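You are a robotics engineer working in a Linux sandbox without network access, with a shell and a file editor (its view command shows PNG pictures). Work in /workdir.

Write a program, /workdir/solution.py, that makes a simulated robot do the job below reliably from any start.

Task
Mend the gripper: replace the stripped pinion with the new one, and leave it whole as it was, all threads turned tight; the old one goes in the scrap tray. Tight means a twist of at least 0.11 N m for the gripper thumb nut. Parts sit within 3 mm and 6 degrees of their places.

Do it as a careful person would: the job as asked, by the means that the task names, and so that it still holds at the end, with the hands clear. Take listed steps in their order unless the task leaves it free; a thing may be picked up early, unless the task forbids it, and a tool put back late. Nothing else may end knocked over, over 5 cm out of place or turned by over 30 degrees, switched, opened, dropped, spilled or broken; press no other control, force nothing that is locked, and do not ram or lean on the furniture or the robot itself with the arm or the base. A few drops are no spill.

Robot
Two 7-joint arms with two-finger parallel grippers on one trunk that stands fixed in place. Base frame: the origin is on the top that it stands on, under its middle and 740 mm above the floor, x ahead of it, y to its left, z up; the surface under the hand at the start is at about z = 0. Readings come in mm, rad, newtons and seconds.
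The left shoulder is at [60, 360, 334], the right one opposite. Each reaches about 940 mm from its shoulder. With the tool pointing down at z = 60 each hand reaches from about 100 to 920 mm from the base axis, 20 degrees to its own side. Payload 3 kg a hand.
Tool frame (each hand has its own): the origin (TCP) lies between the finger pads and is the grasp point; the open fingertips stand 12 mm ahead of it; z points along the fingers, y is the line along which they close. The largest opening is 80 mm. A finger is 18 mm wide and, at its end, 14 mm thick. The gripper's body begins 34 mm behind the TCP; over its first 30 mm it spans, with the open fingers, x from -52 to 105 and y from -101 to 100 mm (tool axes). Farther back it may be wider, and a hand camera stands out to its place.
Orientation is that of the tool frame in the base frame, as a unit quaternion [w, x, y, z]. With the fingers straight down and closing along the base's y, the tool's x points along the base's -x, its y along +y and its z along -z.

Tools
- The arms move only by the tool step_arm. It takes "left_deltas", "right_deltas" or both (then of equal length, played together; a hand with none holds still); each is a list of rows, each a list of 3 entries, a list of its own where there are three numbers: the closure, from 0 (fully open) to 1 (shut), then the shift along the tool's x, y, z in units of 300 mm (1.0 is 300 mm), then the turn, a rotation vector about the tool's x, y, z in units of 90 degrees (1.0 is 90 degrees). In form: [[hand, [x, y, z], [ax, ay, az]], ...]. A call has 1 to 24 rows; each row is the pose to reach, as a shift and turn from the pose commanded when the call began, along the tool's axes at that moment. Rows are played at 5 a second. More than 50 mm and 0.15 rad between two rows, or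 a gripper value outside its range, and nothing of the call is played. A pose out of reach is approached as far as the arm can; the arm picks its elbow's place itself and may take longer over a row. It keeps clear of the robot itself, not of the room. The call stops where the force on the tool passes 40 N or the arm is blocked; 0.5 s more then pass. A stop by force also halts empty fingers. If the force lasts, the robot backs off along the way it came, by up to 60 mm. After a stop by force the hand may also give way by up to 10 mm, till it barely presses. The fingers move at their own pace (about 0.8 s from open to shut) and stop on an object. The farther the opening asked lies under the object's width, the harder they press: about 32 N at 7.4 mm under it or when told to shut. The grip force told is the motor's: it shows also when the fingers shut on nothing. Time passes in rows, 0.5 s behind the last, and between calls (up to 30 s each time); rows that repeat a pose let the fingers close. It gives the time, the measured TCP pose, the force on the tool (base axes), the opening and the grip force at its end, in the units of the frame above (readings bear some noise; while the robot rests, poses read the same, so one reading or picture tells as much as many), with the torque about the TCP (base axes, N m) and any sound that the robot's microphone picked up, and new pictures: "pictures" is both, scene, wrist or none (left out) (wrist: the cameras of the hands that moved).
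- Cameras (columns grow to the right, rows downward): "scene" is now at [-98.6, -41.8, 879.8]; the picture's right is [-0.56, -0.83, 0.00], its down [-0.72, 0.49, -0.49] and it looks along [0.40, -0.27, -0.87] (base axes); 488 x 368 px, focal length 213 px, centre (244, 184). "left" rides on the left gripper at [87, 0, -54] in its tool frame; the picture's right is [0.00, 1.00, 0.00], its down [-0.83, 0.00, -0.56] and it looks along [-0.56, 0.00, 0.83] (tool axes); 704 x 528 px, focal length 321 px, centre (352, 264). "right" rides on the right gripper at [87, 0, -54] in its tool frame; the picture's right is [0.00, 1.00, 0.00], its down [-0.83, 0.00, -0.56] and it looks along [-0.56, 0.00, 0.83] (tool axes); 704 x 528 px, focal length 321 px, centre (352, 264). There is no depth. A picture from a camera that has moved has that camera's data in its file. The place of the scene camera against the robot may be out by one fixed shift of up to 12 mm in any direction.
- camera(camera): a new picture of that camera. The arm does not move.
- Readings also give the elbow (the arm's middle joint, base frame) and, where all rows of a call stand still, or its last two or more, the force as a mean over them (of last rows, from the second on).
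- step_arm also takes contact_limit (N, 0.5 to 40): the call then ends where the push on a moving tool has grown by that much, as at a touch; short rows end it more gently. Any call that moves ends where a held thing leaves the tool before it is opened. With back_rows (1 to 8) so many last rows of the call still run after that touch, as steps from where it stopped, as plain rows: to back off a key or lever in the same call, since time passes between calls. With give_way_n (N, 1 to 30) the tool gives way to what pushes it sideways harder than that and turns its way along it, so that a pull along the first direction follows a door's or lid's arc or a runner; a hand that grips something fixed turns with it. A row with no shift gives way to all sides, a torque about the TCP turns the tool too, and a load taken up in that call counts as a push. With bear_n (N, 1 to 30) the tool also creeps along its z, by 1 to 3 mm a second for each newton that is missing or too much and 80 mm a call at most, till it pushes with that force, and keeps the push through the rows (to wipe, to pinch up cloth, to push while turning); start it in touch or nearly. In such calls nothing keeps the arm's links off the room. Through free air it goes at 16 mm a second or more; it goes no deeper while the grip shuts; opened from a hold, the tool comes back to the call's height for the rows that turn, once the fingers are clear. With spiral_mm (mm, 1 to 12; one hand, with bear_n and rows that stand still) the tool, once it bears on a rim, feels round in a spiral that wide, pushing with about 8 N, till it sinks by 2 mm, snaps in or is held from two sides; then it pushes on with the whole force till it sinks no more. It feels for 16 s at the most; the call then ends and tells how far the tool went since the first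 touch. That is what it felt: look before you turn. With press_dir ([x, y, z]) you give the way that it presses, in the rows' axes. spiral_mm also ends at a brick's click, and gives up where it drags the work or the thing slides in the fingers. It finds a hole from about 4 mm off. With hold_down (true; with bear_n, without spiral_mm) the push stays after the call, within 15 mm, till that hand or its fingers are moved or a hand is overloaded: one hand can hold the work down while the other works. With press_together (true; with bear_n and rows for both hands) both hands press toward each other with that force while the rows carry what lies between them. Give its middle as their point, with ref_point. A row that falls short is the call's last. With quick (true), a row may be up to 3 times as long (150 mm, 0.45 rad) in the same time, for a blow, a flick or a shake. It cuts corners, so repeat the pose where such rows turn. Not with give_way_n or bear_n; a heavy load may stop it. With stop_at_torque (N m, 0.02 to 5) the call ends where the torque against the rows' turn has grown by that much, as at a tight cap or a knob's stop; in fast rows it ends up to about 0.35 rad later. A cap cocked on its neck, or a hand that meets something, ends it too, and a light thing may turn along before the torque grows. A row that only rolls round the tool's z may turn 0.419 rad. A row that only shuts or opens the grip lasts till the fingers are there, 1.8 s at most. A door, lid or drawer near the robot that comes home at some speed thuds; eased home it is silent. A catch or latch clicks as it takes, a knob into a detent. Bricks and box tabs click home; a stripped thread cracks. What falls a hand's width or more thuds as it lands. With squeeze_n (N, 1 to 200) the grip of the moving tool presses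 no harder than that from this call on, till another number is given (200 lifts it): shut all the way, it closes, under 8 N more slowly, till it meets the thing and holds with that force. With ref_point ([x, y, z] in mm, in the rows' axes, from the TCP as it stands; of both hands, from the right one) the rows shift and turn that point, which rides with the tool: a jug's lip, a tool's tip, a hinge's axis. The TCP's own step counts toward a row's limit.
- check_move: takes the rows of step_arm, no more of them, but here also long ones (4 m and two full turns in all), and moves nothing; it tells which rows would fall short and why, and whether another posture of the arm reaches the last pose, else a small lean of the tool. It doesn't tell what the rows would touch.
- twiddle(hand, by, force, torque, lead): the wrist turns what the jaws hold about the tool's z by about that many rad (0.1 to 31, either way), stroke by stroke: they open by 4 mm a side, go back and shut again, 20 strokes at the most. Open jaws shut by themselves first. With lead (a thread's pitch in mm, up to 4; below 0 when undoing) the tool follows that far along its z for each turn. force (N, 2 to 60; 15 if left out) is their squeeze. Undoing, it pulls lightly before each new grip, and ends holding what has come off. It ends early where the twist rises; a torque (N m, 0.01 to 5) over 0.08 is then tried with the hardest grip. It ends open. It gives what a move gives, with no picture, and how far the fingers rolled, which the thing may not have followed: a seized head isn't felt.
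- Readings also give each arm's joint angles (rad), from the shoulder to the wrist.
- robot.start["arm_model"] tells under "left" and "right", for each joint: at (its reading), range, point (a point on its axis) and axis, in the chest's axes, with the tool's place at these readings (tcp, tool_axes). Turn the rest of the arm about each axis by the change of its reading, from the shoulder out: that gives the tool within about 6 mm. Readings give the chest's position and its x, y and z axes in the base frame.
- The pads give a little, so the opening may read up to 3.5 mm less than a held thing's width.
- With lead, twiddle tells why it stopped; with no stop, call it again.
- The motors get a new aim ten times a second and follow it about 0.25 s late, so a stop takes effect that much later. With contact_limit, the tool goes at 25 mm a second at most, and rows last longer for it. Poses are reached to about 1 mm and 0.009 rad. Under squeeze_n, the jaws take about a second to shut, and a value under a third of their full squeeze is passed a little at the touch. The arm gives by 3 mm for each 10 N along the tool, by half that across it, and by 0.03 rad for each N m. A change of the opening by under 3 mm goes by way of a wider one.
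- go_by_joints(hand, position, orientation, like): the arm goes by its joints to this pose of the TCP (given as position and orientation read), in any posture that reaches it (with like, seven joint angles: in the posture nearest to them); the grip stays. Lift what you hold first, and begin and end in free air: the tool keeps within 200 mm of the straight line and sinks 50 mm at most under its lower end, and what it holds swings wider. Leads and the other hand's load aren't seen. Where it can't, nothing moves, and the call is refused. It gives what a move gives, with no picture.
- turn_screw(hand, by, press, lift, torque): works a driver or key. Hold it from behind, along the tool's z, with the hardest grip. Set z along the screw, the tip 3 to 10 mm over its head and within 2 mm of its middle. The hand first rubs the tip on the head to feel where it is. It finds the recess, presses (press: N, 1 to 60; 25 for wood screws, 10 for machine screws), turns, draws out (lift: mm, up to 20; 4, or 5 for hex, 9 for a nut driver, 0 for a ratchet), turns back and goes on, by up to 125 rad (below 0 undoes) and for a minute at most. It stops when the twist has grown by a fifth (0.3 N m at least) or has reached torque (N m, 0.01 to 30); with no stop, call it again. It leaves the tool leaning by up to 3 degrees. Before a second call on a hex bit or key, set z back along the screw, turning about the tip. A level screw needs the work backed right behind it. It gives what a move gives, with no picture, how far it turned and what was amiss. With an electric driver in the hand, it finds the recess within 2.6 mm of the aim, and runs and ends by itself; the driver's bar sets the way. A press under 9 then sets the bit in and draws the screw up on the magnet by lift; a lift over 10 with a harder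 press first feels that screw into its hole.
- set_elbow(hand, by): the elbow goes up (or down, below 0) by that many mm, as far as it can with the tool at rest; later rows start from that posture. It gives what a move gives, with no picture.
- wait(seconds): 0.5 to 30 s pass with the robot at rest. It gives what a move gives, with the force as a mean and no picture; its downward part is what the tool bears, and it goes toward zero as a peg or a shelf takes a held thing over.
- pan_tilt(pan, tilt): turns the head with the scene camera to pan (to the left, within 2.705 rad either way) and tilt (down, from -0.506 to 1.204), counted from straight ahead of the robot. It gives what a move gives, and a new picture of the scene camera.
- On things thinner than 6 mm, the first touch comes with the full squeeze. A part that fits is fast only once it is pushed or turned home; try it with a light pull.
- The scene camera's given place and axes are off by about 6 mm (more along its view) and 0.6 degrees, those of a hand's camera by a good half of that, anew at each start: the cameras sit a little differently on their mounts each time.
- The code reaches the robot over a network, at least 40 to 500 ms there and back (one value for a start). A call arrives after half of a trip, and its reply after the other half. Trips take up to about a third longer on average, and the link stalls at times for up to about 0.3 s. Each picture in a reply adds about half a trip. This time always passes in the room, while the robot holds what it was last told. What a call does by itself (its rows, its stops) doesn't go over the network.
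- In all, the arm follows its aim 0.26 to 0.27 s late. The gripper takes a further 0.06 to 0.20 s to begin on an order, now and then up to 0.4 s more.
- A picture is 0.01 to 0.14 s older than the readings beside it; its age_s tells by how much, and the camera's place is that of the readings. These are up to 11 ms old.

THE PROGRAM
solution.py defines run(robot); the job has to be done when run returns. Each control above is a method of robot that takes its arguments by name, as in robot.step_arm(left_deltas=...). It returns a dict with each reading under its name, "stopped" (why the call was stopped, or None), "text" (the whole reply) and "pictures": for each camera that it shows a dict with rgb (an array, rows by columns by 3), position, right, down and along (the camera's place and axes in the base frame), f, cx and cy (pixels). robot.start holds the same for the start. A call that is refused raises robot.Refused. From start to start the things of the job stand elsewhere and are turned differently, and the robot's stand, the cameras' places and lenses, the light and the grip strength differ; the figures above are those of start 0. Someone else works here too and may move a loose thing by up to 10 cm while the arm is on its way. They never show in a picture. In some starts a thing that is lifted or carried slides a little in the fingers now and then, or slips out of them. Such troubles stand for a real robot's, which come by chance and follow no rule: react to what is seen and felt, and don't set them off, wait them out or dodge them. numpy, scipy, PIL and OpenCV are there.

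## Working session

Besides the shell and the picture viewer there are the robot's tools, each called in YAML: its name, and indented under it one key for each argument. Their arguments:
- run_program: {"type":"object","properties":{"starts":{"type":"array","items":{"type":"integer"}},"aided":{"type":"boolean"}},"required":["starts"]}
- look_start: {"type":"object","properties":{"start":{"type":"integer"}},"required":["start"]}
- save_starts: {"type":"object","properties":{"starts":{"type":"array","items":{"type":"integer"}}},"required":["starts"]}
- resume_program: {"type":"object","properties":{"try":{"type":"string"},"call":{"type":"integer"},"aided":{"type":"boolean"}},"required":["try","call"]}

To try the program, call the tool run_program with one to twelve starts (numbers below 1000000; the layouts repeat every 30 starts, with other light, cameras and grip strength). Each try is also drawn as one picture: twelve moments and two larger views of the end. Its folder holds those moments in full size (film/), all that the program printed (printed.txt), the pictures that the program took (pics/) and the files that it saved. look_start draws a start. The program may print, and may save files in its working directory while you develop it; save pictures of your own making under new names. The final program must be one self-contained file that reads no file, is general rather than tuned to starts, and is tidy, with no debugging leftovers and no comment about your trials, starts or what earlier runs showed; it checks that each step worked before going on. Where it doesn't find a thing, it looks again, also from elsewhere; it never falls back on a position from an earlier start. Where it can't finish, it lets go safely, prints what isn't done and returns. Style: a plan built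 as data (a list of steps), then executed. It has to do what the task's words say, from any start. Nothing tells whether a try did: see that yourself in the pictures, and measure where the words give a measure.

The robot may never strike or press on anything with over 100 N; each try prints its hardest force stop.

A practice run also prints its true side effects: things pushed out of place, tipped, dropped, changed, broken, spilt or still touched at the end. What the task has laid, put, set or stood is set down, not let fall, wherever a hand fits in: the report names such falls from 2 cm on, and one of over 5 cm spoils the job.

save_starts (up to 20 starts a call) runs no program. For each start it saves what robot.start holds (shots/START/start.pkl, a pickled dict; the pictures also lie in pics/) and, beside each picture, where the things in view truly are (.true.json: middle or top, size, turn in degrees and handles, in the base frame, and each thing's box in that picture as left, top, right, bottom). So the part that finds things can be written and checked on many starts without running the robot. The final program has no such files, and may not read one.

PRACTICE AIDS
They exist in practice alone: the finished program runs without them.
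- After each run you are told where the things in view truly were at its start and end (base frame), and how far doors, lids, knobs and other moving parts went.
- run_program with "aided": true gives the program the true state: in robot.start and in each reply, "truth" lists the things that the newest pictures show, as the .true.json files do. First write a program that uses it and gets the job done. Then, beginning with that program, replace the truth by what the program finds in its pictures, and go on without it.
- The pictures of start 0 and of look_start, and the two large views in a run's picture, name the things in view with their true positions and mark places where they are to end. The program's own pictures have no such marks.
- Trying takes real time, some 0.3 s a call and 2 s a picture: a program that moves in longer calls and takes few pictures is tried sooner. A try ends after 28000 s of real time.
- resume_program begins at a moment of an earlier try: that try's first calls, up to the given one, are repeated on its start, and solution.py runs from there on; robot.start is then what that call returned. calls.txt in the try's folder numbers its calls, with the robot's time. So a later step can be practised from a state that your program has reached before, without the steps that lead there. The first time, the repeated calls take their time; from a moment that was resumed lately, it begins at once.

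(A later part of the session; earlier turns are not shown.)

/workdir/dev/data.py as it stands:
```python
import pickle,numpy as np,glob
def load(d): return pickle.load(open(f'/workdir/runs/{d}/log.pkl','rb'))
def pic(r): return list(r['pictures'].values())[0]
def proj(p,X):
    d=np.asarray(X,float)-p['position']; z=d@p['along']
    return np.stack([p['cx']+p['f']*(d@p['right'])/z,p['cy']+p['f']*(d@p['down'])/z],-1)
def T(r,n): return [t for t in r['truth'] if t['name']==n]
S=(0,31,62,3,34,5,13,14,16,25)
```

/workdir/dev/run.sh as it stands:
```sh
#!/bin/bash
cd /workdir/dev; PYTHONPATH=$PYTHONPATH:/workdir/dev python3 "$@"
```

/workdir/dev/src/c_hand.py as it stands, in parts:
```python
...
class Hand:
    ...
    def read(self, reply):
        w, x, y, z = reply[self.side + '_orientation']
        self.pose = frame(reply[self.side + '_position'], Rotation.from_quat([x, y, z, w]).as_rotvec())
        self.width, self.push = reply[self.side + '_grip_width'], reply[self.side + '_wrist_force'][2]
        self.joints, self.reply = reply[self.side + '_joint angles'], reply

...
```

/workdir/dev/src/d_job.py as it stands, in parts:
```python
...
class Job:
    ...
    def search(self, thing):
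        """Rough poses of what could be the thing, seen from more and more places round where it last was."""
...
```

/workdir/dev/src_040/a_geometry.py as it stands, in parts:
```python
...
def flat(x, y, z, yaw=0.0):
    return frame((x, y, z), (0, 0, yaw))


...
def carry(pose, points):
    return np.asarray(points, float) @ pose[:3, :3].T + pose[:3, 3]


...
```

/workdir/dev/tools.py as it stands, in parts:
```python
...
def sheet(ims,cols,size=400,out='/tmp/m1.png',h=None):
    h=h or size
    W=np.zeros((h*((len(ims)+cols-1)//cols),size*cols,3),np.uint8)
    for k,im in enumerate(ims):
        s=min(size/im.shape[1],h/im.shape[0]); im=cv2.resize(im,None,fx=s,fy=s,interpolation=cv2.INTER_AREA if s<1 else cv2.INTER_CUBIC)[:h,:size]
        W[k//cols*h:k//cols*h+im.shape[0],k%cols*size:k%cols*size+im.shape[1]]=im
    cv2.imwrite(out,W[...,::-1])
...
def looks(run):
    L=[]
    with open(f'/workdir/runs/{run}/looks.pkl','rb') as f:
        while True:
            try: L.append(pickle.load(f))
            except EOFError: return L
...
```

```bash
cd /workdir/dev; cat > t59.py <<'E'
from tools import *
L=looks('041_start1271'); ims=[]
for l in L:
    if 19<=l['n']<=29:
        H=[t for t in l['truth'] if t['name']=='gripper housing']
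        if H:
            Hp=flat(*H[0]['centre'][:2],0,np.radians(H[0]['yaw']))
            print(l['n'],l['t'],H[0]['yaw'],[(t['name'][-6:],carry(inv(Hp),t['centre']).round().tolist(),t['tilt']) for t in l['truth'] if any(k in t['name'] for k in ('jaw','bridge','stripped'))])
    if l['n'] in (21,24,26,28): ims.append(cv2.imdecode(l['pic']['rgb'],1)[40:400,130:610])
sheet(ims,2,640,h=480)
E
./run.sh t59.py;  grep -v "   x " ../runs/041_start1271/out.txt | grep -A14 -m1 FAULT | tail -8 | sed 's/   */ /g' | cut -c1-200;
```

```text
19 224.2 -137.0 [('er jaw', [14.0, -7.0, 65.0], 0), ('er jaw', [-13.0, 8.0, 65.0], 0), ('bridge', [0.0, 0.0, 51.0], 0), ('pinion', [0.0, 0.0, 48.0], 0)]
20 227.6 -137.0 [('er jaw', [14.0, -7.0, 65.0], 0), ('er jaw', [-13.0, 8.0, 65.0], 0), ('bridge', [0.0, 0.0, 51.0], 0), ('pinion', [0.0, 0.0, 48.0], 0)]
21 246.8 -136.0 [('er jaw', [14.0, -8.0, 65.0], 0), ('er jaw', [-13.0, 8.0, 65.0], 0), ('bridge', [0.0, 0.0, 51.0], 0), ('pinion', [0.0, 0.0, 48.0], 0)]
22 375.1 -119.0 [('er jaw', [13.0, -7.0, 65.0], 0), ('er jaw', [-16.0, -13.0, 56.0], 63), ('bridge', [0.0, -1.0, 62.0], 11), ('pinion', [-0.0, 0.0, 48.0], 0)]
23 381.9 -119.0 [('er jaw', [13.0, -7.0, 65.0], 0), ('er jaw', [-16.0, -13.0, 56.0], 63), ('bridge', [0.0, -1.0, 62.0], 11), ('pinion', [-0.0, 0.0, 48.0], 0)]
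24 385.0 -119.0 [('er jaw', [13.0, -7.0, 65.0], 0), ('er jaw', [-16.0, -13.0, 56.0], 63), ('bridge', [0.0, -1.0, 62.0], 11), ('pinion', [-0.0, 0.0, 48.0], 0)]
25 387.4 -119.0 [('er jaw', [13.0, -7.0, 65.0], 0), ('er jaw', [-16.0, -13.0, 56.0], 63), ('bridge', [0.0, -1.0, 62.0], 11), ('pinion', [-0.0, 0.0, 48.0], 0)]
26 391.4 -119.0 [('er jaw', [13.0, -7.0, 65.0], 0), ('er jaw', [-16.0, -13.0, 56.0], 63), ('bridge', [0.0, -1.0, 62.0], 11), ('pinion', [-0.0, 0.0, 48.0], 0)]
27 416.4 -119.0 [('er jaw', [15.0, -8.0, 65.0], 0), ('er jaw', [-20.0, -11.0, 56.0], 65), ('bridge', [-1.0, -0.0, 61.0], 11), ('pinion', [-1.0, -0.0, 48.0], 0)]
28 420.6 -119.0 [('er jaw', [15.0, -8.0, 65.0], 0), ('er jaw', [-20.0, -11.0, 56.0], 65), ('bridge', [-1.0, -0.0, 61.0], 11), ('pinion', [-1.0, -0.0, 48.0], 0)]
29 435.4 -143.0 [('er jaw', [17.0, -8.0, 65.0], 0), ('er jaw', [-22.0, -3.0, 65.0], 27), ('bridge', [-0.0, -0.0, 60.0], 10), ('pinion', [-0.0, -0.0, 48.0], 0)]
 416.4 c332 slide_housing (322.0 -160.9 0.0 y36.3 t0)
 420.6 c346 track gripper housing . -> True q0.50 #28 (318.0 -165.9 0.0 y60.6 t0) err[-0. 0.1 -0. ] y-0 T0 jaws[-14.8, 19.9]
 435.4 c360 track gripper housing . -> True q0.58 #29 (319.8 -157.7 0.0 y37.3 t0) err[-0.2 -0.7 0. ] y0 T0 jaws[-16.2, 23.0]
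 435.4 c360 STEP keep the jaws clear of the bridge [0.354, 0.524, 0.764]
 435.4 c360 restore 2.50
 438.1 c364 track gripper housing . -> True q0.57 #30 (319.9 -157.5 0.0 y37.4 t0) err[-0.1 -0.5 0. ] y0 T0 jaws[-16.3, 22.8]
 440.9 c368 track gripper housing . -> True q0.60 #31 (320.0 -157.7 0.0 y37.3 t0) err[-0. -0.7 0. ] y0 T0 jaws[-16.3, 22.9]
 444.5 c372 track gripper housing . -> True q0.66 #32 (319.8 -157.7 0.0 y37.3 t0) err[-0.2 -0.7 0. ] y0 T0 jaws[-16.1, 23.0]
```

View /tmp/m1.png

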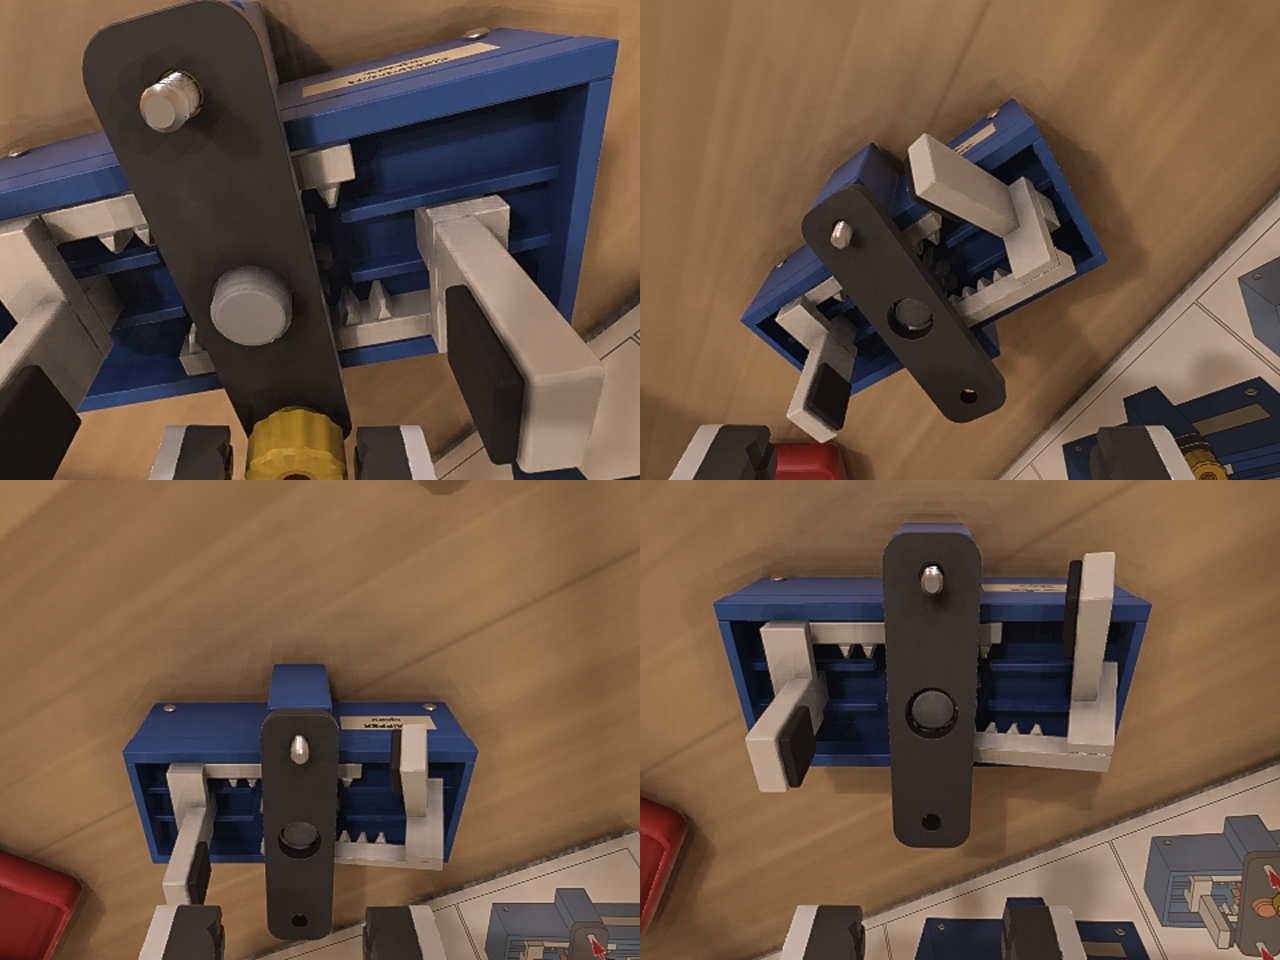

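```bash
cd /workdir/dev; grep -E "examine|left the tool" ../runs/041_start1268/out.txt | head -4 | cut -c1-200; grep -B4 "passed its" ../runs/041_start1265/out.txt | sed 's/   */ /g'| cut -c1-200; grep -A3 "passed its" ../runs/041_start1265/out.txt | sed 's/   */ /g'| cut -c1-200; cat > t60.py <<'E'
from tools import *
ims=[]
for run,ns in (('041_start1284',(30,31,32)),('041_start1268',None)):
    L=looks(run)
    if ns is None:
        import re; n=int(re.search(r'examine.*#(\d+)',open(f'/workdir/runs/{run}/out.txt').read())[1]); ns=(n-3,n-2,n-1); print(ns)
    for l in L:
        if l['n'] in ns: ims.append(cv2.imdecode(l['pic']['rgb'],1)[0:420,110:590])
sheet(ims,3,480,h=420)
E
./run.sh t60.py
```

```text
 432.1 c350      ! {} row 5 (left hand): the held thing left the tool; th [341.1, -114.5, 97.9] yaw 0.31 F [0.7, 0.4, -0.2] w 18.4
 464.4 c368    examine bearing bridge [ 341.1 -114.5    0. ] -> False q0.15 #30 (341.1 -114.5 0.0 y-162.1 t0) err[ 15.1 -16.5 -57.1] y-89 T90 rel[ 19. -18.  61.] 
 516.1 c407    examine bearing bridge [ 332.5 -125.7    0. ] -> False q0.11 #41 (341.1 -114.5 0.0 y-162.1 t0) err[ 15.1 -16.5 -57.1] y-89 T90 rel[ 19. -18.  61.] 
 582.1 c446    examine bearing bridge [ 341.1 -114.5    0. ] -> False q0.13 #51 (341.1 -114.5 0.0 y-162.1 t0) err[ 15.1 -16.5 -57.1] y-89 T90 rel[ 18. -19.  61.] 
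(27, 28, 29)
```

View /tmp/m1.png

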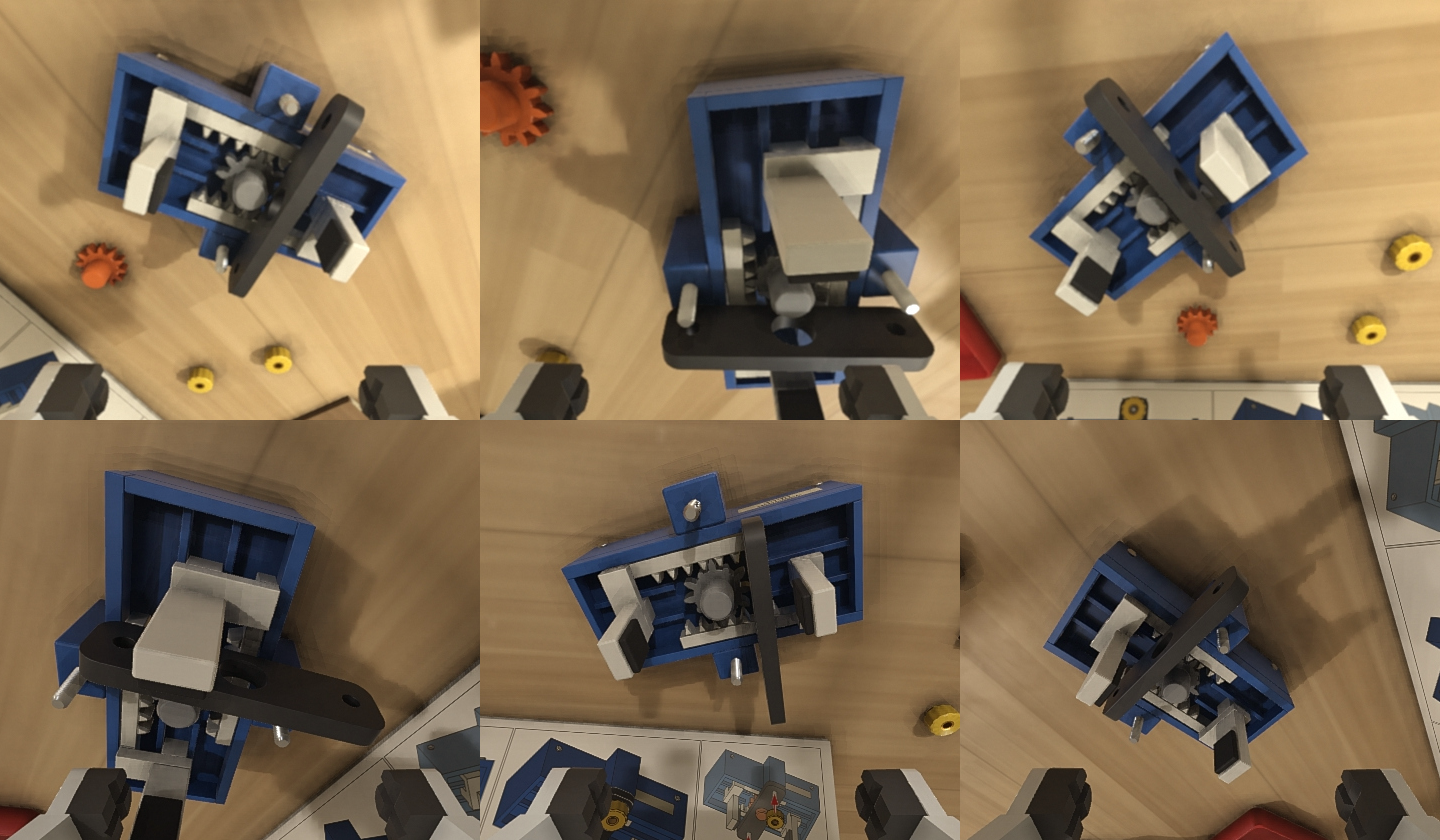

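```bash
cd /workdir/dev; ls; wc -l src/*.py; cat b.sh
```

```text
b.sh
base.py
cal0.py
cal007.pkl
data.py
dbg.py
dims.py
dr.sh
drop.py
e30.py
e31.py
e32.py
e33.py
e34.py
e35.py
e36.py
e37.py
e38.py
e39.py
e40.py
e41.py
e42.py
e43.py
e44.py
e45.py
ed.py
exp1.py
exp2.py
feat.py
hand.py
mech1.py
mech2.py
mech3.py
mont.py
o.sh
r.py
run.sh
shapes.py
sm.py
src
src_014
src_017
src_029
src_030
src_032
src_033
src_037
src_038
src_040
t.py
t1.py
t10.py
t11.py
t12.py
t14.py
t2.py
t2x.py
t3.py
t30.py
t4.py
t40.py
t41.py
t42.py
t43.py
t44.py
t45.py
t46.py
t47.py
t48.py
t5.py
t50.py
t51.py
t52.py
t53.py
t54.py
t55.py
t56.py
t57.py
t58.py
t59.py
t6.py
t60.py
t7.py
t8.py
t9.py
tools.py
v.py
vis.py
vis0.py
w.py
x1.py
x2.py
x3.py
x4.py
x5.py
  152 src/a_geometry.py
  282 src/b_vision.py
  267 src/c_hand.py
 1020 src/d_job.py
 1721 total
#!/bin/bash
# b.sh: clean build; b.sh dbg.py [more]: with tracing
cd /workdir/dev; cat src/*.py "$@" > ../solution.py; cd ..; python3 -c "import solution" && wc -l solution.py
```

```bash
cd /workdir/dev; cat src/d_job.py
```

```text
# ---------------------------------------------------------------- The job

LEAD = 1.0                              # the studs' pitch
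TIGHT_TOP, LOOSE_TOP = 71.0, 77.0       # the top of a nut that is screwed home, and of one that lies on its thread
JAW_TOP, SPREAD = 94.0, 12.0            # the jaws' height, and how far each can be slid outward
PITCH_RADIUS = 15.0                     # the pinion's
HOVER = 135.0                           # the empty hand looks at the housing from this height
OVER_STUDS, OVER_BENCH = 83.0, 36.0     # a load is carried no higher than it needs to be
SNUG, TIGHT = 0.09, (0.18, 0.15, 0.13)  # N m; the later ones serve where the fingers slip before the first


@dataclass(eq=False)
class Thing:
    name: str
    shape: Shape
    pose: np.ndarray = None
    known: bool = False         # its pose has been measured from close by

    def turns(self):
        """The turns about its own axis that leave it as it is."""
        return [flat(0, 0, 0, yaw) for yaw in np.arange(0, 6.28, self.shape.period or PI / 12)]

    def move_to(self, pose):
        """Of the poses that look like this one, take the one nearest to its last."""
        equals = [pose @ turn for turn in self.turns()]
        self.pose = min(equals, key=lambda other: norm(rotvec(inv(self.pose) @ other)))


@dataclass
class Section:
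    """Where a part can be held if it lies awkwardly."""
    width: float
    middles: list
    slant: float = PI           # how far the fingers may slant from its axis
    rolls: tuple = (0,)         # how the line along which they close may be turned about its length
    asides: tuple = (0,)        # how far off their middle they may take it


@dataclass(eq=False)
class Part(Thing):
    grips: list = None          # where the tool takes it, in its own frame
    width: float = 0            # between the fingers that hold it
    opening: float = 0          # of the fingers that come for it
    seat: np.ndarray = None     # its pose in the housing, as it is put in
    lead_in: float = 0          # how far above its seat it can first meet the housing
    twist: float = 0            # how far it is turned to and fro when it catches on its way in
    play: tuple = None          # how far it may shift and turn in the fingers
    sections: list = None       # where else it can be held
    fitted: bool = True         # it sits in the housing
    handle: np.ndarray = None   # the tool's pose in its frame when it was lifted out

    def handles(self, pose, pitches=(0,)):
        """The tool's poses that hold it, at this pose, by its usual grip."""
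        return [pose @ turn @ pointing(grip, 0, pitch) for turn, grip, pitch in product(self.turns(), self.grips, pitches)]

    def as_before(self, pose):
        """The tool's pose that holds it, at this pose, the way it was lifted out."""
        return None if self.handle is None else pose @ self.handle


def thumb_nut(name, y):
    return Part(name, NUT, grips=[(0, 0, 16)], width=23, opening=31, seat=flat(0, y, 61), lead_in=6,
                play=(0.5, 0, 3, 0, 0, 0), sections=[Section(23, [(0, 0, 10.5)], asides=(0, 5, -5))])


def pinion(name, shape, fitted):
    hub, gear = Section(15, [(0, 0, 17)], slant=0.55), Section(30, [(0, 0, 5.2)], asides=(0, 5, -5))
    return Part(name, shape, grips=[(0, 0, 26.5)], width=15, opening=27, seat=flat(0, 0, 36), lead_in=20, twist=0.17,
                play=(0.5, 0, 3, 0, 0, 0), sections=[hub, gear], fitted=fitted)


def bearing_bridge():
    middles = [(x, 0, 4) for x in range(-40, 41, 4)]
    by_edges = Section(27, middles, slant=0.8, rolls=(0, 0.25, -0.25))
    by_faces = Section(8, middles[::2], slant=0.8, rolls=(1.57, 1.3, 1.84, -1.57, -1.3, -1.84))
    return Part('bearing bridge', BRIDGE, grips=[(27, 0, 13.3), (-27, 0, 13.3)], width=27, opening=35, lead_in=20,
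                seat=flat(0, 0, 47, PI / 2), twist=0.025, play=(3, 0, 3, 0, 0.1, 0), sections=[by_edges, by_faces])


def area(half_x, half_y, z, x=0.0, y=0.0):
    """Points that cover a level oblong."""
    xs, ys = np.meshgrid(*(np.linspace(-half, half, int(half / 4) + 2) for half in (half_x, half_y)))
    return ring(np.c_[xs.ravel() + x, ys.ravel() + y], z)


TRAY_FLOOR = 4.0
HOUSING_TOPS = np.vstack([area(70, 31, 47), area(12, 50, 47), *(ring(circle(3)[::4] + (0, y), 67) for y in (40, -40))])
JAW_TOPS = np.vstack([area(5, 9, JAW_TOP, 40.5), area(7.5, 17, 53, 44.5, -8.5)])
TRAY_TOPS = np.vstack([along_edges(sides(ring(oblong(60, 45), 24)), 6)[0], area(55, 40, TRAY_FLOOR)])


class Job:
    """What is known of the things, and the steps of the plan. A step that raises Fault may be run again."""

    def __init__(self, robot):
        self.hands = [Hand(robot, 'left'), Hand(robot, 'right')]
        self.hand = self.worker = self.handiest = None
        self.housing, self.tray = Thing('gripper housing', HOUSING), Thing('scrap tray', TRAY)
        self.nuts = [thumb_nut('first thumb nut', 40), thumb_nut('second thumb nut', -40)]
        self.bridge = bearing_bridge()
        self.old, self.new = pinion('stripped pinion', OLD_PINION, True), pinion('new pinion', NEW_PINION, False)
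        self.parts = [*self.nuts, self.bridge, self.old, self.new]
        self.jaws = [Part('jaw', JAW, width=18, opening=32, seat=flat(0, 0, 0, yaw)) for yaw in (0, PI)]
        self.places = np.zeros(2)       # how far out the jaws stand
        self.bench = self.home = self.left_at = self.jaw_homes = None
        self.bad_spots, self.bad_grips = [], []

    # ---- Getting about

    def loose(self):
        return [part for part in self.parts if not part.fitted and part is not self.hand.load]

    def obstacles(self, without=()):
        """The tops of what stands on the bench. Fitted parts count as a piece of the housing."""
        fitted = [carry(part.seat, part.shape.points[::5]) for part in self.parts if part.fitted]
        jaws = [carry(jaw.seat, JAW_TOPS + (place, 0, 0)) for jaw, place in zip(self.jaws, self.places)]
        tops = [(self.housing, np.vstack([HOUSING_TOPS, *jaws, *fitted])), (self.tray, TRAY_TOPS),
                *((part, part.shape.points[::5]) for part in self.loose())]
        return np.vstack([self.bench.tops] + [carry(thing.pose, top) for thing, top in tops if thing not in without])

    def outlets(self, pose):
        """The ways to set out from a pose: where to go first, and the lowest pose from which to travel on.

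        A load leaves the housing along the lane between the jaws. A cramped arm moves out into the open.
        """
        hand, housing = self.hand, self.housing.pose
        outlets = [(other, other) for other in (pose, *hand.eased(pose))]
        if hand.load:
            x, y, _ = carry(inv(housing) @ pose @ hand.hold, hand.load.shape.middle)
            for end in np.array([-1, 1]) * (62 + max(hand.load.shape.radius, 30)) if abs(x) < 30 and abs(y) < 70 else ():
                gate = frame((end - y) * housing[:3, 1]) @ pose
                outlets.append((gate, raised(gate, OVER_BENCH - hand.lowest(gate))))
        return outlets

    def way(self, goal, opening, then=()):
        """A clear path to the goal, low and short, from which the arm can go on to `then`; None if there is none."""
        hand, tops = self.hand, self.obstacles()
        pace, opening = (28, hand.held) if hand.load else (40, max(opening, hand.opening))

        def leg(a, b):
            return [] if np.allclose(a, b) else hand.line(a, b, pace) + [b]

        def clear(poses, margin):
            return all(hand.clearance(pose, opening, tops) >= margin for pose in poses)

        def peril(path):
            """A load should be neither long on its way nor high up."""
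            return sum(max(hand.lowest(pose), 20) ** 2 if hand.load else 1 for pose in path)

        paths = []
        for (first, out), (last, back) in product(self.outlets(hand.aim), self.outlets(goal)):
            if clear(leg(hand.aim, first) + leg(last, goal), 5.5 if hand.load else 10):
                for height in (0, 60, 70, 80, 95, 122, HOVER, 155, 180, 240, 320, 400):
                    start, end = (raised(pose, max(0, height - pose[2, 3])) for pose in (out, back))
                    if clear([start, *hand.line(start, end, pace / 2)], 10):
                        stops = [hand.aim, first, start, end, last, goal]
                        paths.append(sum(map(leg, stops, stops[1:]), [])[:-1] or [goal])
                        break
        return next((path for path in sorted(paths, key=peril)[:5] if hand.reaches([*path, *then])), None)

    def travel(self, goal, opening=None):
        path = self.way(goal, opening or self.hand.opening)
        if path is None:
            raise Fault('the arm finds no way')
        self.hand.follow(path, opening)
        self.hand.raise_elbow()

    def hover(self, goal):
        """The pose from which the tool goes straight down to the goal."""
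        hand = self.hand
        if not hand.load:
            return drawn_back(goal, HOVER - goal[2, 3] if goal[2, 3] > 55 else 50)
        level = OVER_STUDS if hand.lowest(goal) > 25 and apart(goal @ hand.hold, self.housing.pose) < 90 else OVER_BENCH
        return raised(goal, max(level - hand.lowest(goal), 0))

    def choose(self, goals, opening, without=(), like=None, margin=4, cost=lambda goal: 0):
        """The easiest of the tool poses that is clear of obstacles and within reach; None if there is none."""
        hand, tops = self.hand, self.obstacles(without)
        pull, like = (0.02, hand.aim) if like is None else (0.6, like)
        options, failed = [], []
        for goal in goals:
            lean = tilt(goal @ pointing((0, 0, 0), 0))
            twist = abs(hand.yaw(goal) - hand.easy_yaw(goal[:3, 3]))
            stretch = hand.polar(drawn_back(goal, 170)[:3, 3])[0]
            if lean < 0.8 and twist < 2.65 and 230 < stretch < 795 and (room := hand.clearance(goal, opening, tops)) >= margin:
                change = 8 * abs(hand.yaw(goal) - hand.yaw(like)) + pull * apart(goal, like)
                strain = 10 * max(twist - 1.8, 0) + 80 * lean + 0.6 * max(290 - stretch, stretch - 760, 0)
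                options.append((change + strain + cost(goal) - min(room, 22), goal))
        for _, goal in sorted(options, key=lambda option: option[0]):
            if len(failed) < 24 and not any(alike(goal, other, 30, 0.2) for other in failed):
                if self.way(self.hover(goal), opening, then=[raised(goal, -13 if hand.load else -8)]):
                    return goal
                failed.append(goal)
        return None

    def retreat(self):
        """Bring the hand high over the bench, and let the arm unwind there."""
        hand = self.hand
        for goal in (hand.rest, *(raised(hand.aim, max(height - hand.aim[2, 3], 0)) for height in (350, 280, 220))):
            if path := self.way(goal, hand.opening):
                hand.follow(path)
                break
        else:
            if hand.aim[2, 3] < 65 or hand.clearance(hand.aim, hand.opening, self.obstacles()) < 20:
                if hand.aim[2, 3] > HOVER - 5:
                    hand.go(frame((-60, 0, 10)) @ hand.aim, pace=15, contact_limit=8)   # away from wall and leaflet
                raise Fault('the arm finds no way up')
        hand.unwind()

    def use(self, hand):
        """Make this the hand that works, with the other one swung out of its way."""
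        if hand is not self.hand:
            if self.hand is not None:
                if self.hand.load:
                    self.put_down(hand)
                self.retreat()
            idle = self.hands[hand is self.hands[0]]
            idle.go(pointing(idle.point(700, idle.outward * 2.1, 430), idle.outward * 2.1))
            self.hand = hand
            hand.go(hand.rest)
        if hand.swivel() > 1.3 and not hand.load:
            self.retreat()
        if not hand.calibrated:
            self.calibrate()

    # ---- Finding things

    def look_at(self, point, above, turn=0.0):
        """A view from about `above` mm over the point, with the hand turned from its bearing; None if out of reach."""
        hand, tops = self.hand, self.obstacles()
        opening = hand.opening if hand.load else Hand.OPEN
        distance, bearing, z = hand.polar(point)
        for back, widest in ((0, PI), (70, 1.1), (150, 0.9)):
            x, y, _ = hand.point(np.clip(distance - back, 300, 760), np.clip(bearing, -widest, widest), 0)
            height = z + above + norm(point[:2] - (x, y))
            goals = (pointing((x, y, min(height + higher, 400)), bearing + turn + slant)
                     for higher, slant in product((0, 50, 110, 190, 280), (0, 0.35, -0.35)))
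            for goal in islice((goal for goal in goals if hand.clearance(goal, opening, tops) >= 12), 3):
                if path := self.way(goal, opening):
                    hand.follow(path, opening)
                    return hand.look()
        return None

    def views_of(self, point, stands):
        """What views of the point can be had from the stands, given by height and turn."""
        return list(filter(None, (self.look_at(point, *stand) for stand in stands)))

    def track(self, thing, view):
        """Measure a thing that is thought to stand near its known pose. Tells whether the view bears it out."""
        if view is None:
            return False
        shape, pose = thing.shape, thing.pose
        matches = [fit([view], shape, pose, ON_LEVEL if shape.period else (10, 10, 0, 0, 0, 0), NEAR)]
        for _, rough in view.sightings(shape)[:2]:
            if apart(rough, pose) < (130 if thing in (self.housing, self.tray) else 25):
                turn = wrap(heading(rough) - heading(pose), shape.period) if shape.period else 0
                start = flat(*rough[:2, 3], pose[2, 3], turn) @ frame(-pose[:3, 3]) @ pose
                matches.append(fit([view], shape, start, ON_LEVEL if shape.period else (10, 10, 0, 0, 0, 0),
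                                   WIDE if shape.radius > 40 else NEAR))
        match = best(matches)
        if match.good:
            thing.move_to(match.pose)
        return match.good

    def search(self, thing):
        """Rough poses of what could be the thing, seen from more and more places round where it last was."""
        last, tried = thing.pose, []
        for x, y, above, turn in ((0, 0, 170, 0), (0, 0, 300, 1), (0, 0, 300, -1), (-120, 0, 380, 0),
                                  (0, 260, 380, 0), (0, -260, 380, 0), (130, 0, 380, 0)):
            view = self.look_at(np.r_[last[:2, 3] + (x, y), 0], above, turn)
            seen = [s for s in view.sightings(thing.shape) if apart(s[1], last) < 450 and self.bench.holds(s[1])] if view else []
            for _, rough in sorted(seen, key=lambda s: apart(s[1], last) / 600 - s[0])[:2]:
                if all(apart(rough, other) > 40 for other in tried):
                    tried.append(rough)
                    yield rough

    def find(self, thing):
        """Look for a thing till it is found and measured."""
< truncated lines 280-692 >
...ge.seat, 1.5)) for pose in (housing.pose, place)))
            return self.untried(start for start, end in handles if self.choose([end], bridge.opening, [housing]) is not None)

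        goal, _ = self.approach(housing, goals, bridge.opening, without=[housing])
        if goal is None:
            return False
        self.bad_grips.append(goal)
        self.descend(goal, 42)
        hand.close_on(bridge)
        hold = inv(hand.pose) @ housing.pose
        try:
            hand.go(place @ inv(housing.pose) @ hand.aim, pace=4, contact_limit=15)
        finally:
            moved = hand.pose @ hold
            self.left_at = housing.pose = flat(*moved[:2, 3], 0, heading(moved))
        hand.go(opening=bridge.opening)
        self.rise()
        self.bad_grips.pop()
        return True

    def bring_housing(self, whereto, shift, turn):
        """Bring the housing that near to the pose that `whereto` gives, as far as the hand can.

        The work swings it about one stud; if both have moved, someone else has given it a new place.
        """
        self.use(self.worker)
        for slides_left in (3, 2, 1, 0):
            next(self.housing_views(), None)
            move = min((((self.housing.pose - self.left_at) @ nut.seat)[:3, 3] for nut in self.nuts), key=norm)
            if norm(move) > 25:
                self.home = frame(move) @ self.home
            self.left_at, place = self.housing.pose, whereto()
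            if alike(self.housing.pose, place, shift, turn) or not (slides_left and self.slide_housing(place)):
                return

    # ---- Thumb nuts

    def at_nut(self, nut):
        """Bring the open fingers round a nut on its stud. Gives the strokes that turn it."""
        hand = self.hand

        def tool(yaw, top=TIGHT_TOP):
            return pointing((*(self.housing.pose @ nut.seat)[:2, 3], top + 2), yaw)

        def grid():
            return hand.easy_yaw(tool(0)[:3, 3]) + np.arange(-12, 13) * 0.2

        _, view = self.approach_housing(lambda: [tool(yaw) for yaw in grid()], nut.opening)
        height = self.check_seat(nut, view)
        if height is None or height > 3:
            nut.fitted, nut.known, nut.pose = False, False, flat(*tool(0)[:2, 3], 0)
            raise Fault(f'the {nut.name} is not on its stud')
        top = np.clip(LOOSE_TOP + height, TIGHT_TOP, LOOSE_TOP)

        yaws, tops, now = grid(), self.obstacles([self.housing]), hand.yaw(hand.aim)
        clear = [hand.clearance(tool(yaw), nut.opening, tops) >= 12 for yaw in yaws]
        within_reach = cache(lambda k: hand.reaches(hand.line(hand.aim, raised(tool(yaws[k]), 60)) + [raised(tool(yaws[k]), -8)]))
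        spans = [range(k, k + n + 1) for n in (16, 12, 9, 7, 5, 4, 3) for k in range(len(yaws) - n)]
        for span in sorted(spans, key=lambda span: (-len(span), abs(yaws[span].mean() - now))):
            if all(clear[k] for k in span) and all(within_reach(k) for k in [span[0], span[-1], *span[1:-1]]):
                goal = tool(yaws[span].mean(), top)
                self.travel(self.hover(goal))
                self.descend(goal)
                return Strokes(hand, nut, top, yaws[span[0]], yaws[span[-1]])
        self.worker = self.other_hand()
        raise Fault(f'there is no room to turn the {nut.name}')

    def break_loose(self, strokes):
        """Start a nut with a short stroke, and see that the housing has not turned along."""
        before = heading(self.housing.pose)
        strokes.stroke(0.45, 0.08)
        if self.track(self.housing, self.hand.look()) and wrap(heading(self.housing.pose) - before) > 0.3:
            strokes.stroke(-0.45, 0.08)
            raise Fault(f'the {strokes.nut.name} does not come loose')

    def unscrew(self, nut):
        """Undo a nut and lift it off."""
        strokes = self.at_nut(nut)
        self.break_loose(strokes)
        for turns in ((LOOSE_TOP - strokes.top) / LEAD + 0.5, 1, 1):
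            strokes.wind(turns, 0.4)
            if strokes.is_free():
                tool = self.hand.pose
                self.lift(nut, tool @ inv(pointing((0, 0, NUT.height + 2), heading(tool) - heading(self.housing.pose))))
                return
        raise Fault(f'the {nut.name} does not come off')

    # ---- Steps of the plan

    def survey(self):
        """Find the housing, the tray and the new pinion from above, and map the bench."""
        things = [self.housing, self.tray, self.new]
        for hand in self.hands:
            hand.go(raised(hand.aim, max(400 - hand.aim[2, 3], 0)), Hand.OPEN)
        views = []
        for shift, yaw in ((0, 0), (-110, 0.4), (110, -0.4)):
            for hand in self.hands:
                for pitch in (0, 0.4):
                    place = (300 + abs(shift) / 3, (240 + shift) * hand.outward, 400)
                    hand.go(pointing(place, 0, pitch) @ flat(0, 0, 0, yaw))
                    views.append(hand.look())
            for thing in things:
                centre = flat(300, 0, 0) if self.housing.pose is None else self.housing.pose
                seen = [sighting for view in views for sighting in view.sightings(thing.shape)]
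                thing.pose = max(seen, key=lambda s: s[0] - apart(s[1], centre) / 2000, default=(0, None))[1]
            if all(thing.pose is not None for thing in things):
                break
        else:
            raise Fault('not in sight: ' + ', '.join(thing.name for thing in things if thing.pose is None))
        self.bench = Bench(views, self.housing.pose)

        def handiness(hand):
            housing, *others = (hand.polar(thing.pose[:3, 3])[0] for thing in things)
            return -max(abs(housing - 565), 155), sum(200 < distance < 790 for distance in others), -abs(housing - 540)

        self.worker = self.handiest = max(self.hands, key=handiness)

    def calibrate(self):
        """Measure the housing from several sides, and with it how the camera sits on the hand."""
        hand, housing = self.hand, self.housing
        if not self.track(housing, self.look_at(housing.pose[:3, 3], 210)):
            self.find(housing)
        views = [hand.look(), *self.views_of(housing.pose[:3, 3], ((190, -1.2), (HOVER, -1.2), (HOVER, 0), (HOVER, 1.2)))]
        match = fit(views, HOUSING, housing.pose, ON_LEVEL, (20, 10, 5, 3, 2, 2), calibrate=True)
        if len(views) < 3 or match.quality < HOUSING.fair + 0.1:
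            raise Fault('the views of the housing do not agree')
        housing.pose, hand.mount, hand.calibrated = match.pose, match.mount, True

    def note_state(self):
        """Note how the gripper stands, so that it can be left so."""
        self.use(self.worker)
        self.jaw_homes = self.jaw_places()
        self.home = self.left_at = self.housing.pose

    def arrange(self):
        """Set the housing straight, and where the hand has room to work on it."""
        self.bring_housing(self.roomiest, 12, 0.17)

    def put_back(self):
        self.bring_housing(lambda: self.home, 2.5, 0.05)
        if not alike(self.housing.pose, self.home, 35, 0.4):
            self.worker = self.other_hand()
            raise Fault('the housing does not come back to its place')

    def restore(self, slack=1.2):
        """Bring the jaws back to their places, if the work has shifted them."""
        self.use(self.worker)
        for rounds_left in range(4, -1, -1):
            shifts = self.jaw_homes - self.jaw_places()
            if abs(shifts).max() < slack + (not rounds_left):
                self.new.seat = flat(0, 0, self.new.seat[2, 3], self.places.mean() / PITCH_RADIUS)
                return
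            for k in np.argsort(-abs(shifts)):
                if not rounds_left or self.shift_jaw(k, shifts[k]):
                    break
        self.worker = self.other_hand()
        raise Fault('the jaws do not come to their places')

    def remove(self, part):
        """Get a part off the housing and onto the bench."""
        self.locate(part)
        if part.fitted:
            self.use(self.worker)
            (self.unscrew if part in self.nuts else self.take_out)(part)
            self.put_down()
            self.locate(part)
        if part is self.hand.load or apart(part.pose, self.housing.pose) < 105:
            self.seize(part)
            self.put_down()
            self.locate(part)

    def in_tray(self, part):
        """Look whether the part lies in the tray."""
        view = self.look_at(self.tray.pose[:3, 3], 130)
        if not self.track(self.tray, view):
            self.find(self.tray)
            view = self.hand.look()
        floor = view.draw([carry(self.tray.pose, prism(oblong(50, 35), TRAY_FLOOR, 12))], fine=1) > 0
        return (floor & (view.colours[part.shape.colour] > 0)).sum() > 0.35 * view.cover(part.shape, self.tray.pose).sum()

    def scrap(self, part):
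        """Take the part out and set it down in the tray; the other hand takes over if that is too far."""
        def goals():
            return [self.hand.standing(self.tray.pose @ flat(x, 0, TRAY_FLOOR), heading(self.tray.pose) + yaw, pitch)
                    for x in (0, 18, -18) for yaw in np.arange(12) * PI / 6 for pitch in (0, 0.25, -0.25)]

        if not (part.fitted or part.known) and apart(part.pose, self.tray.pose) < 150 and self.in_tray(part):
            return
        for _ in range(3):
            self.locate(part)
            if part.fitted:
                self.use(self.worker)
                self.take_out(part)
            else:
                self.seize(part)
            goal, _ = self.approach(self.tray, goals, without=[self.tray])
            if goal is not None:
                self.lower(goal)
                part.known = False
                if self.in_tray(part):
                    return
                raise Fault(f'the {part.name} is not in the tray')
            self.use(self.other_hand())
        raise Fault(f'the {part.name} cannot be brought to the tray')

    def install(self, part):
        """Put a loose part on its seat in the housing."""
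        self.locate(part)
        self.use(self.worker)
        if not part.fitted:
            self.fetch(part)
            self.put_in(part)
        if part not in self.nuts and not any(view.share(part.shape, self.housing.pose @ part.seat) > 0.4
                                             for view in self.housing_views()):
            part.fitted = part.known = False
            raise Fault(f'the {part.name} is not on its seat')

    def mesh(self, pinion):
        """Line up the jaws and put the pinion between their racks."""
        self.remove(pinion)
        self.restore()
        self.install(pinion)
        if np.ptp(self.jaw_homes - self.jaw_places()) > 4.5:
            raise Fault('the jaws are a tooth out')

    def run_down(self, nut):
        """Screw a nut on till it is snug."""
        self.install(nut)
        snug = self.at_nut(nut).draw_up()
        self.rise()
        if not snug:
            raise Fault(f'the {nut.name} does not draw up')

    def tighten(self, nut):
        """Give a snug nut its twist, in strokes so short that the housing cannot be spun round."""
        self.install(nut)
        strokes = self.at_nut(nut)
        for twist in TIGHT:
            if strokes.top < TIGHT_TOP + 1.2 and strokes.stroke(-0.4, 0.08, stop_at_torque=twist):
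                self.rise()
                return
            strokes.draw_up()
        raise Fault(f'the {nut.name} does not come tight')

    def inspect(self):
        unsure = self.nuts
        for view in self.housing_views():
            heights = [self.check_seat(nut, view) for nut in unsure]
            unsure = [nut for nut, height in zip(unsure, heights) if height is None or LOOSE_TOP + height > TIGHT_TOP + 1.5]
            if not unsure:
                return
        raise Fault(f'the {unsure[0].name} is not screwed home')

    def recover(self):
        """After a fault: empty the hand without dropping anything, and bring it into free air.

        A hand that has stood in for the handier one gives the work back.
        """
        hand = self.hand
        if hand is None:
            return
        if hand is self.worker:
            self.worker = self.handiest
        if not hand.load:
            hand.go(opening=max(hand.opening, min(hand.width + 8, Hand.OPEN)))
        height = self.hover(hand.aim)[2, 3] if hand.load else HOVER if apart(hand.aim, self.housing.pose) < 150 else 70
        if hand.aim[2, 3] < height - 1:
            ways = [hand.line(hand.aim, raised(hand.aim, height - hand.aim[2, 3]) @ frame(turn=lean), 15)
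                    for lean in np.vstack([np.zeros(3), 0.2 * np.eye(3), -0.2 * np.eye(3)])]
            hand.follow(next(filter(hand.reaches, ways), ways[0]))
        if hand.load:
            if hand.swivel() > 1.3:
                self.retreat()
            self.put_down()
        self.retreat()


ATTEMPTS = 7


def make_plan(job):
    first, second = job.nuts
    straighten = ('set the gripper straight, where the hand has room', job.arrange)
    return [('find the things on the bench', job.survey),
            ('note how the gripper stands', job.note_state),
            straighten,
            ('take off the first thumb nut', job.remove, first),
            straighten,
            ('take off the second thumb nut', job.remove, second),
            straighten,
            ('keep the jaws clear of the bridge', job.restore, 2.5),
            ('take off the bearing bridge', job.remove, job.bridge),
            ('put the stripped pinion in the scrap tray', job.scrap, job.old),
            ('put in the new pinion', job.mesh, job.new),
            ('put on the bearing bridge', job.install, job.bridge),
            ('screw on the first thumb nut', job.run_down, first),
            straighten,
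            ('screw on the second thumb nut', job.run_down, second),
            straighten,
            ('tighten the first thumb nut', job.tighten, first),
            ('tighten the second thumb nut', job.tighten, second),
            ('leave the jaws as they were', job.restore),
            ('check the mended gripper', job.inspect),
            ('put the gripper back in its place', job.put_back),
            ('take the hands away', job.retreat)]


def attempt(title, action, *arguments):
    """Tells whether the action went through. Whatever the trouble, the program lives on to free the hand."""
    try:
        action(*arguments)
    except Exception as trouble:
        print(f'Could not {title}: {trouble}')
        return False
    return True


def run(robot):
    job = Job(robot)
    plan = make_plan(job)
    for number, step in enumerate(plan):
        for _ in range(ATTEMPTS):
            if attempt(*step):
                break
            any(attempt('free the hand', job.recover) for _ in range(3))
        else:
            print('Not done:', '; '.join(dict.fromkeys(title for title, *_ in plan[number:])))
            return
    print('The gripper is mended, and the stripped pinion is in the scrap tray.')
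```

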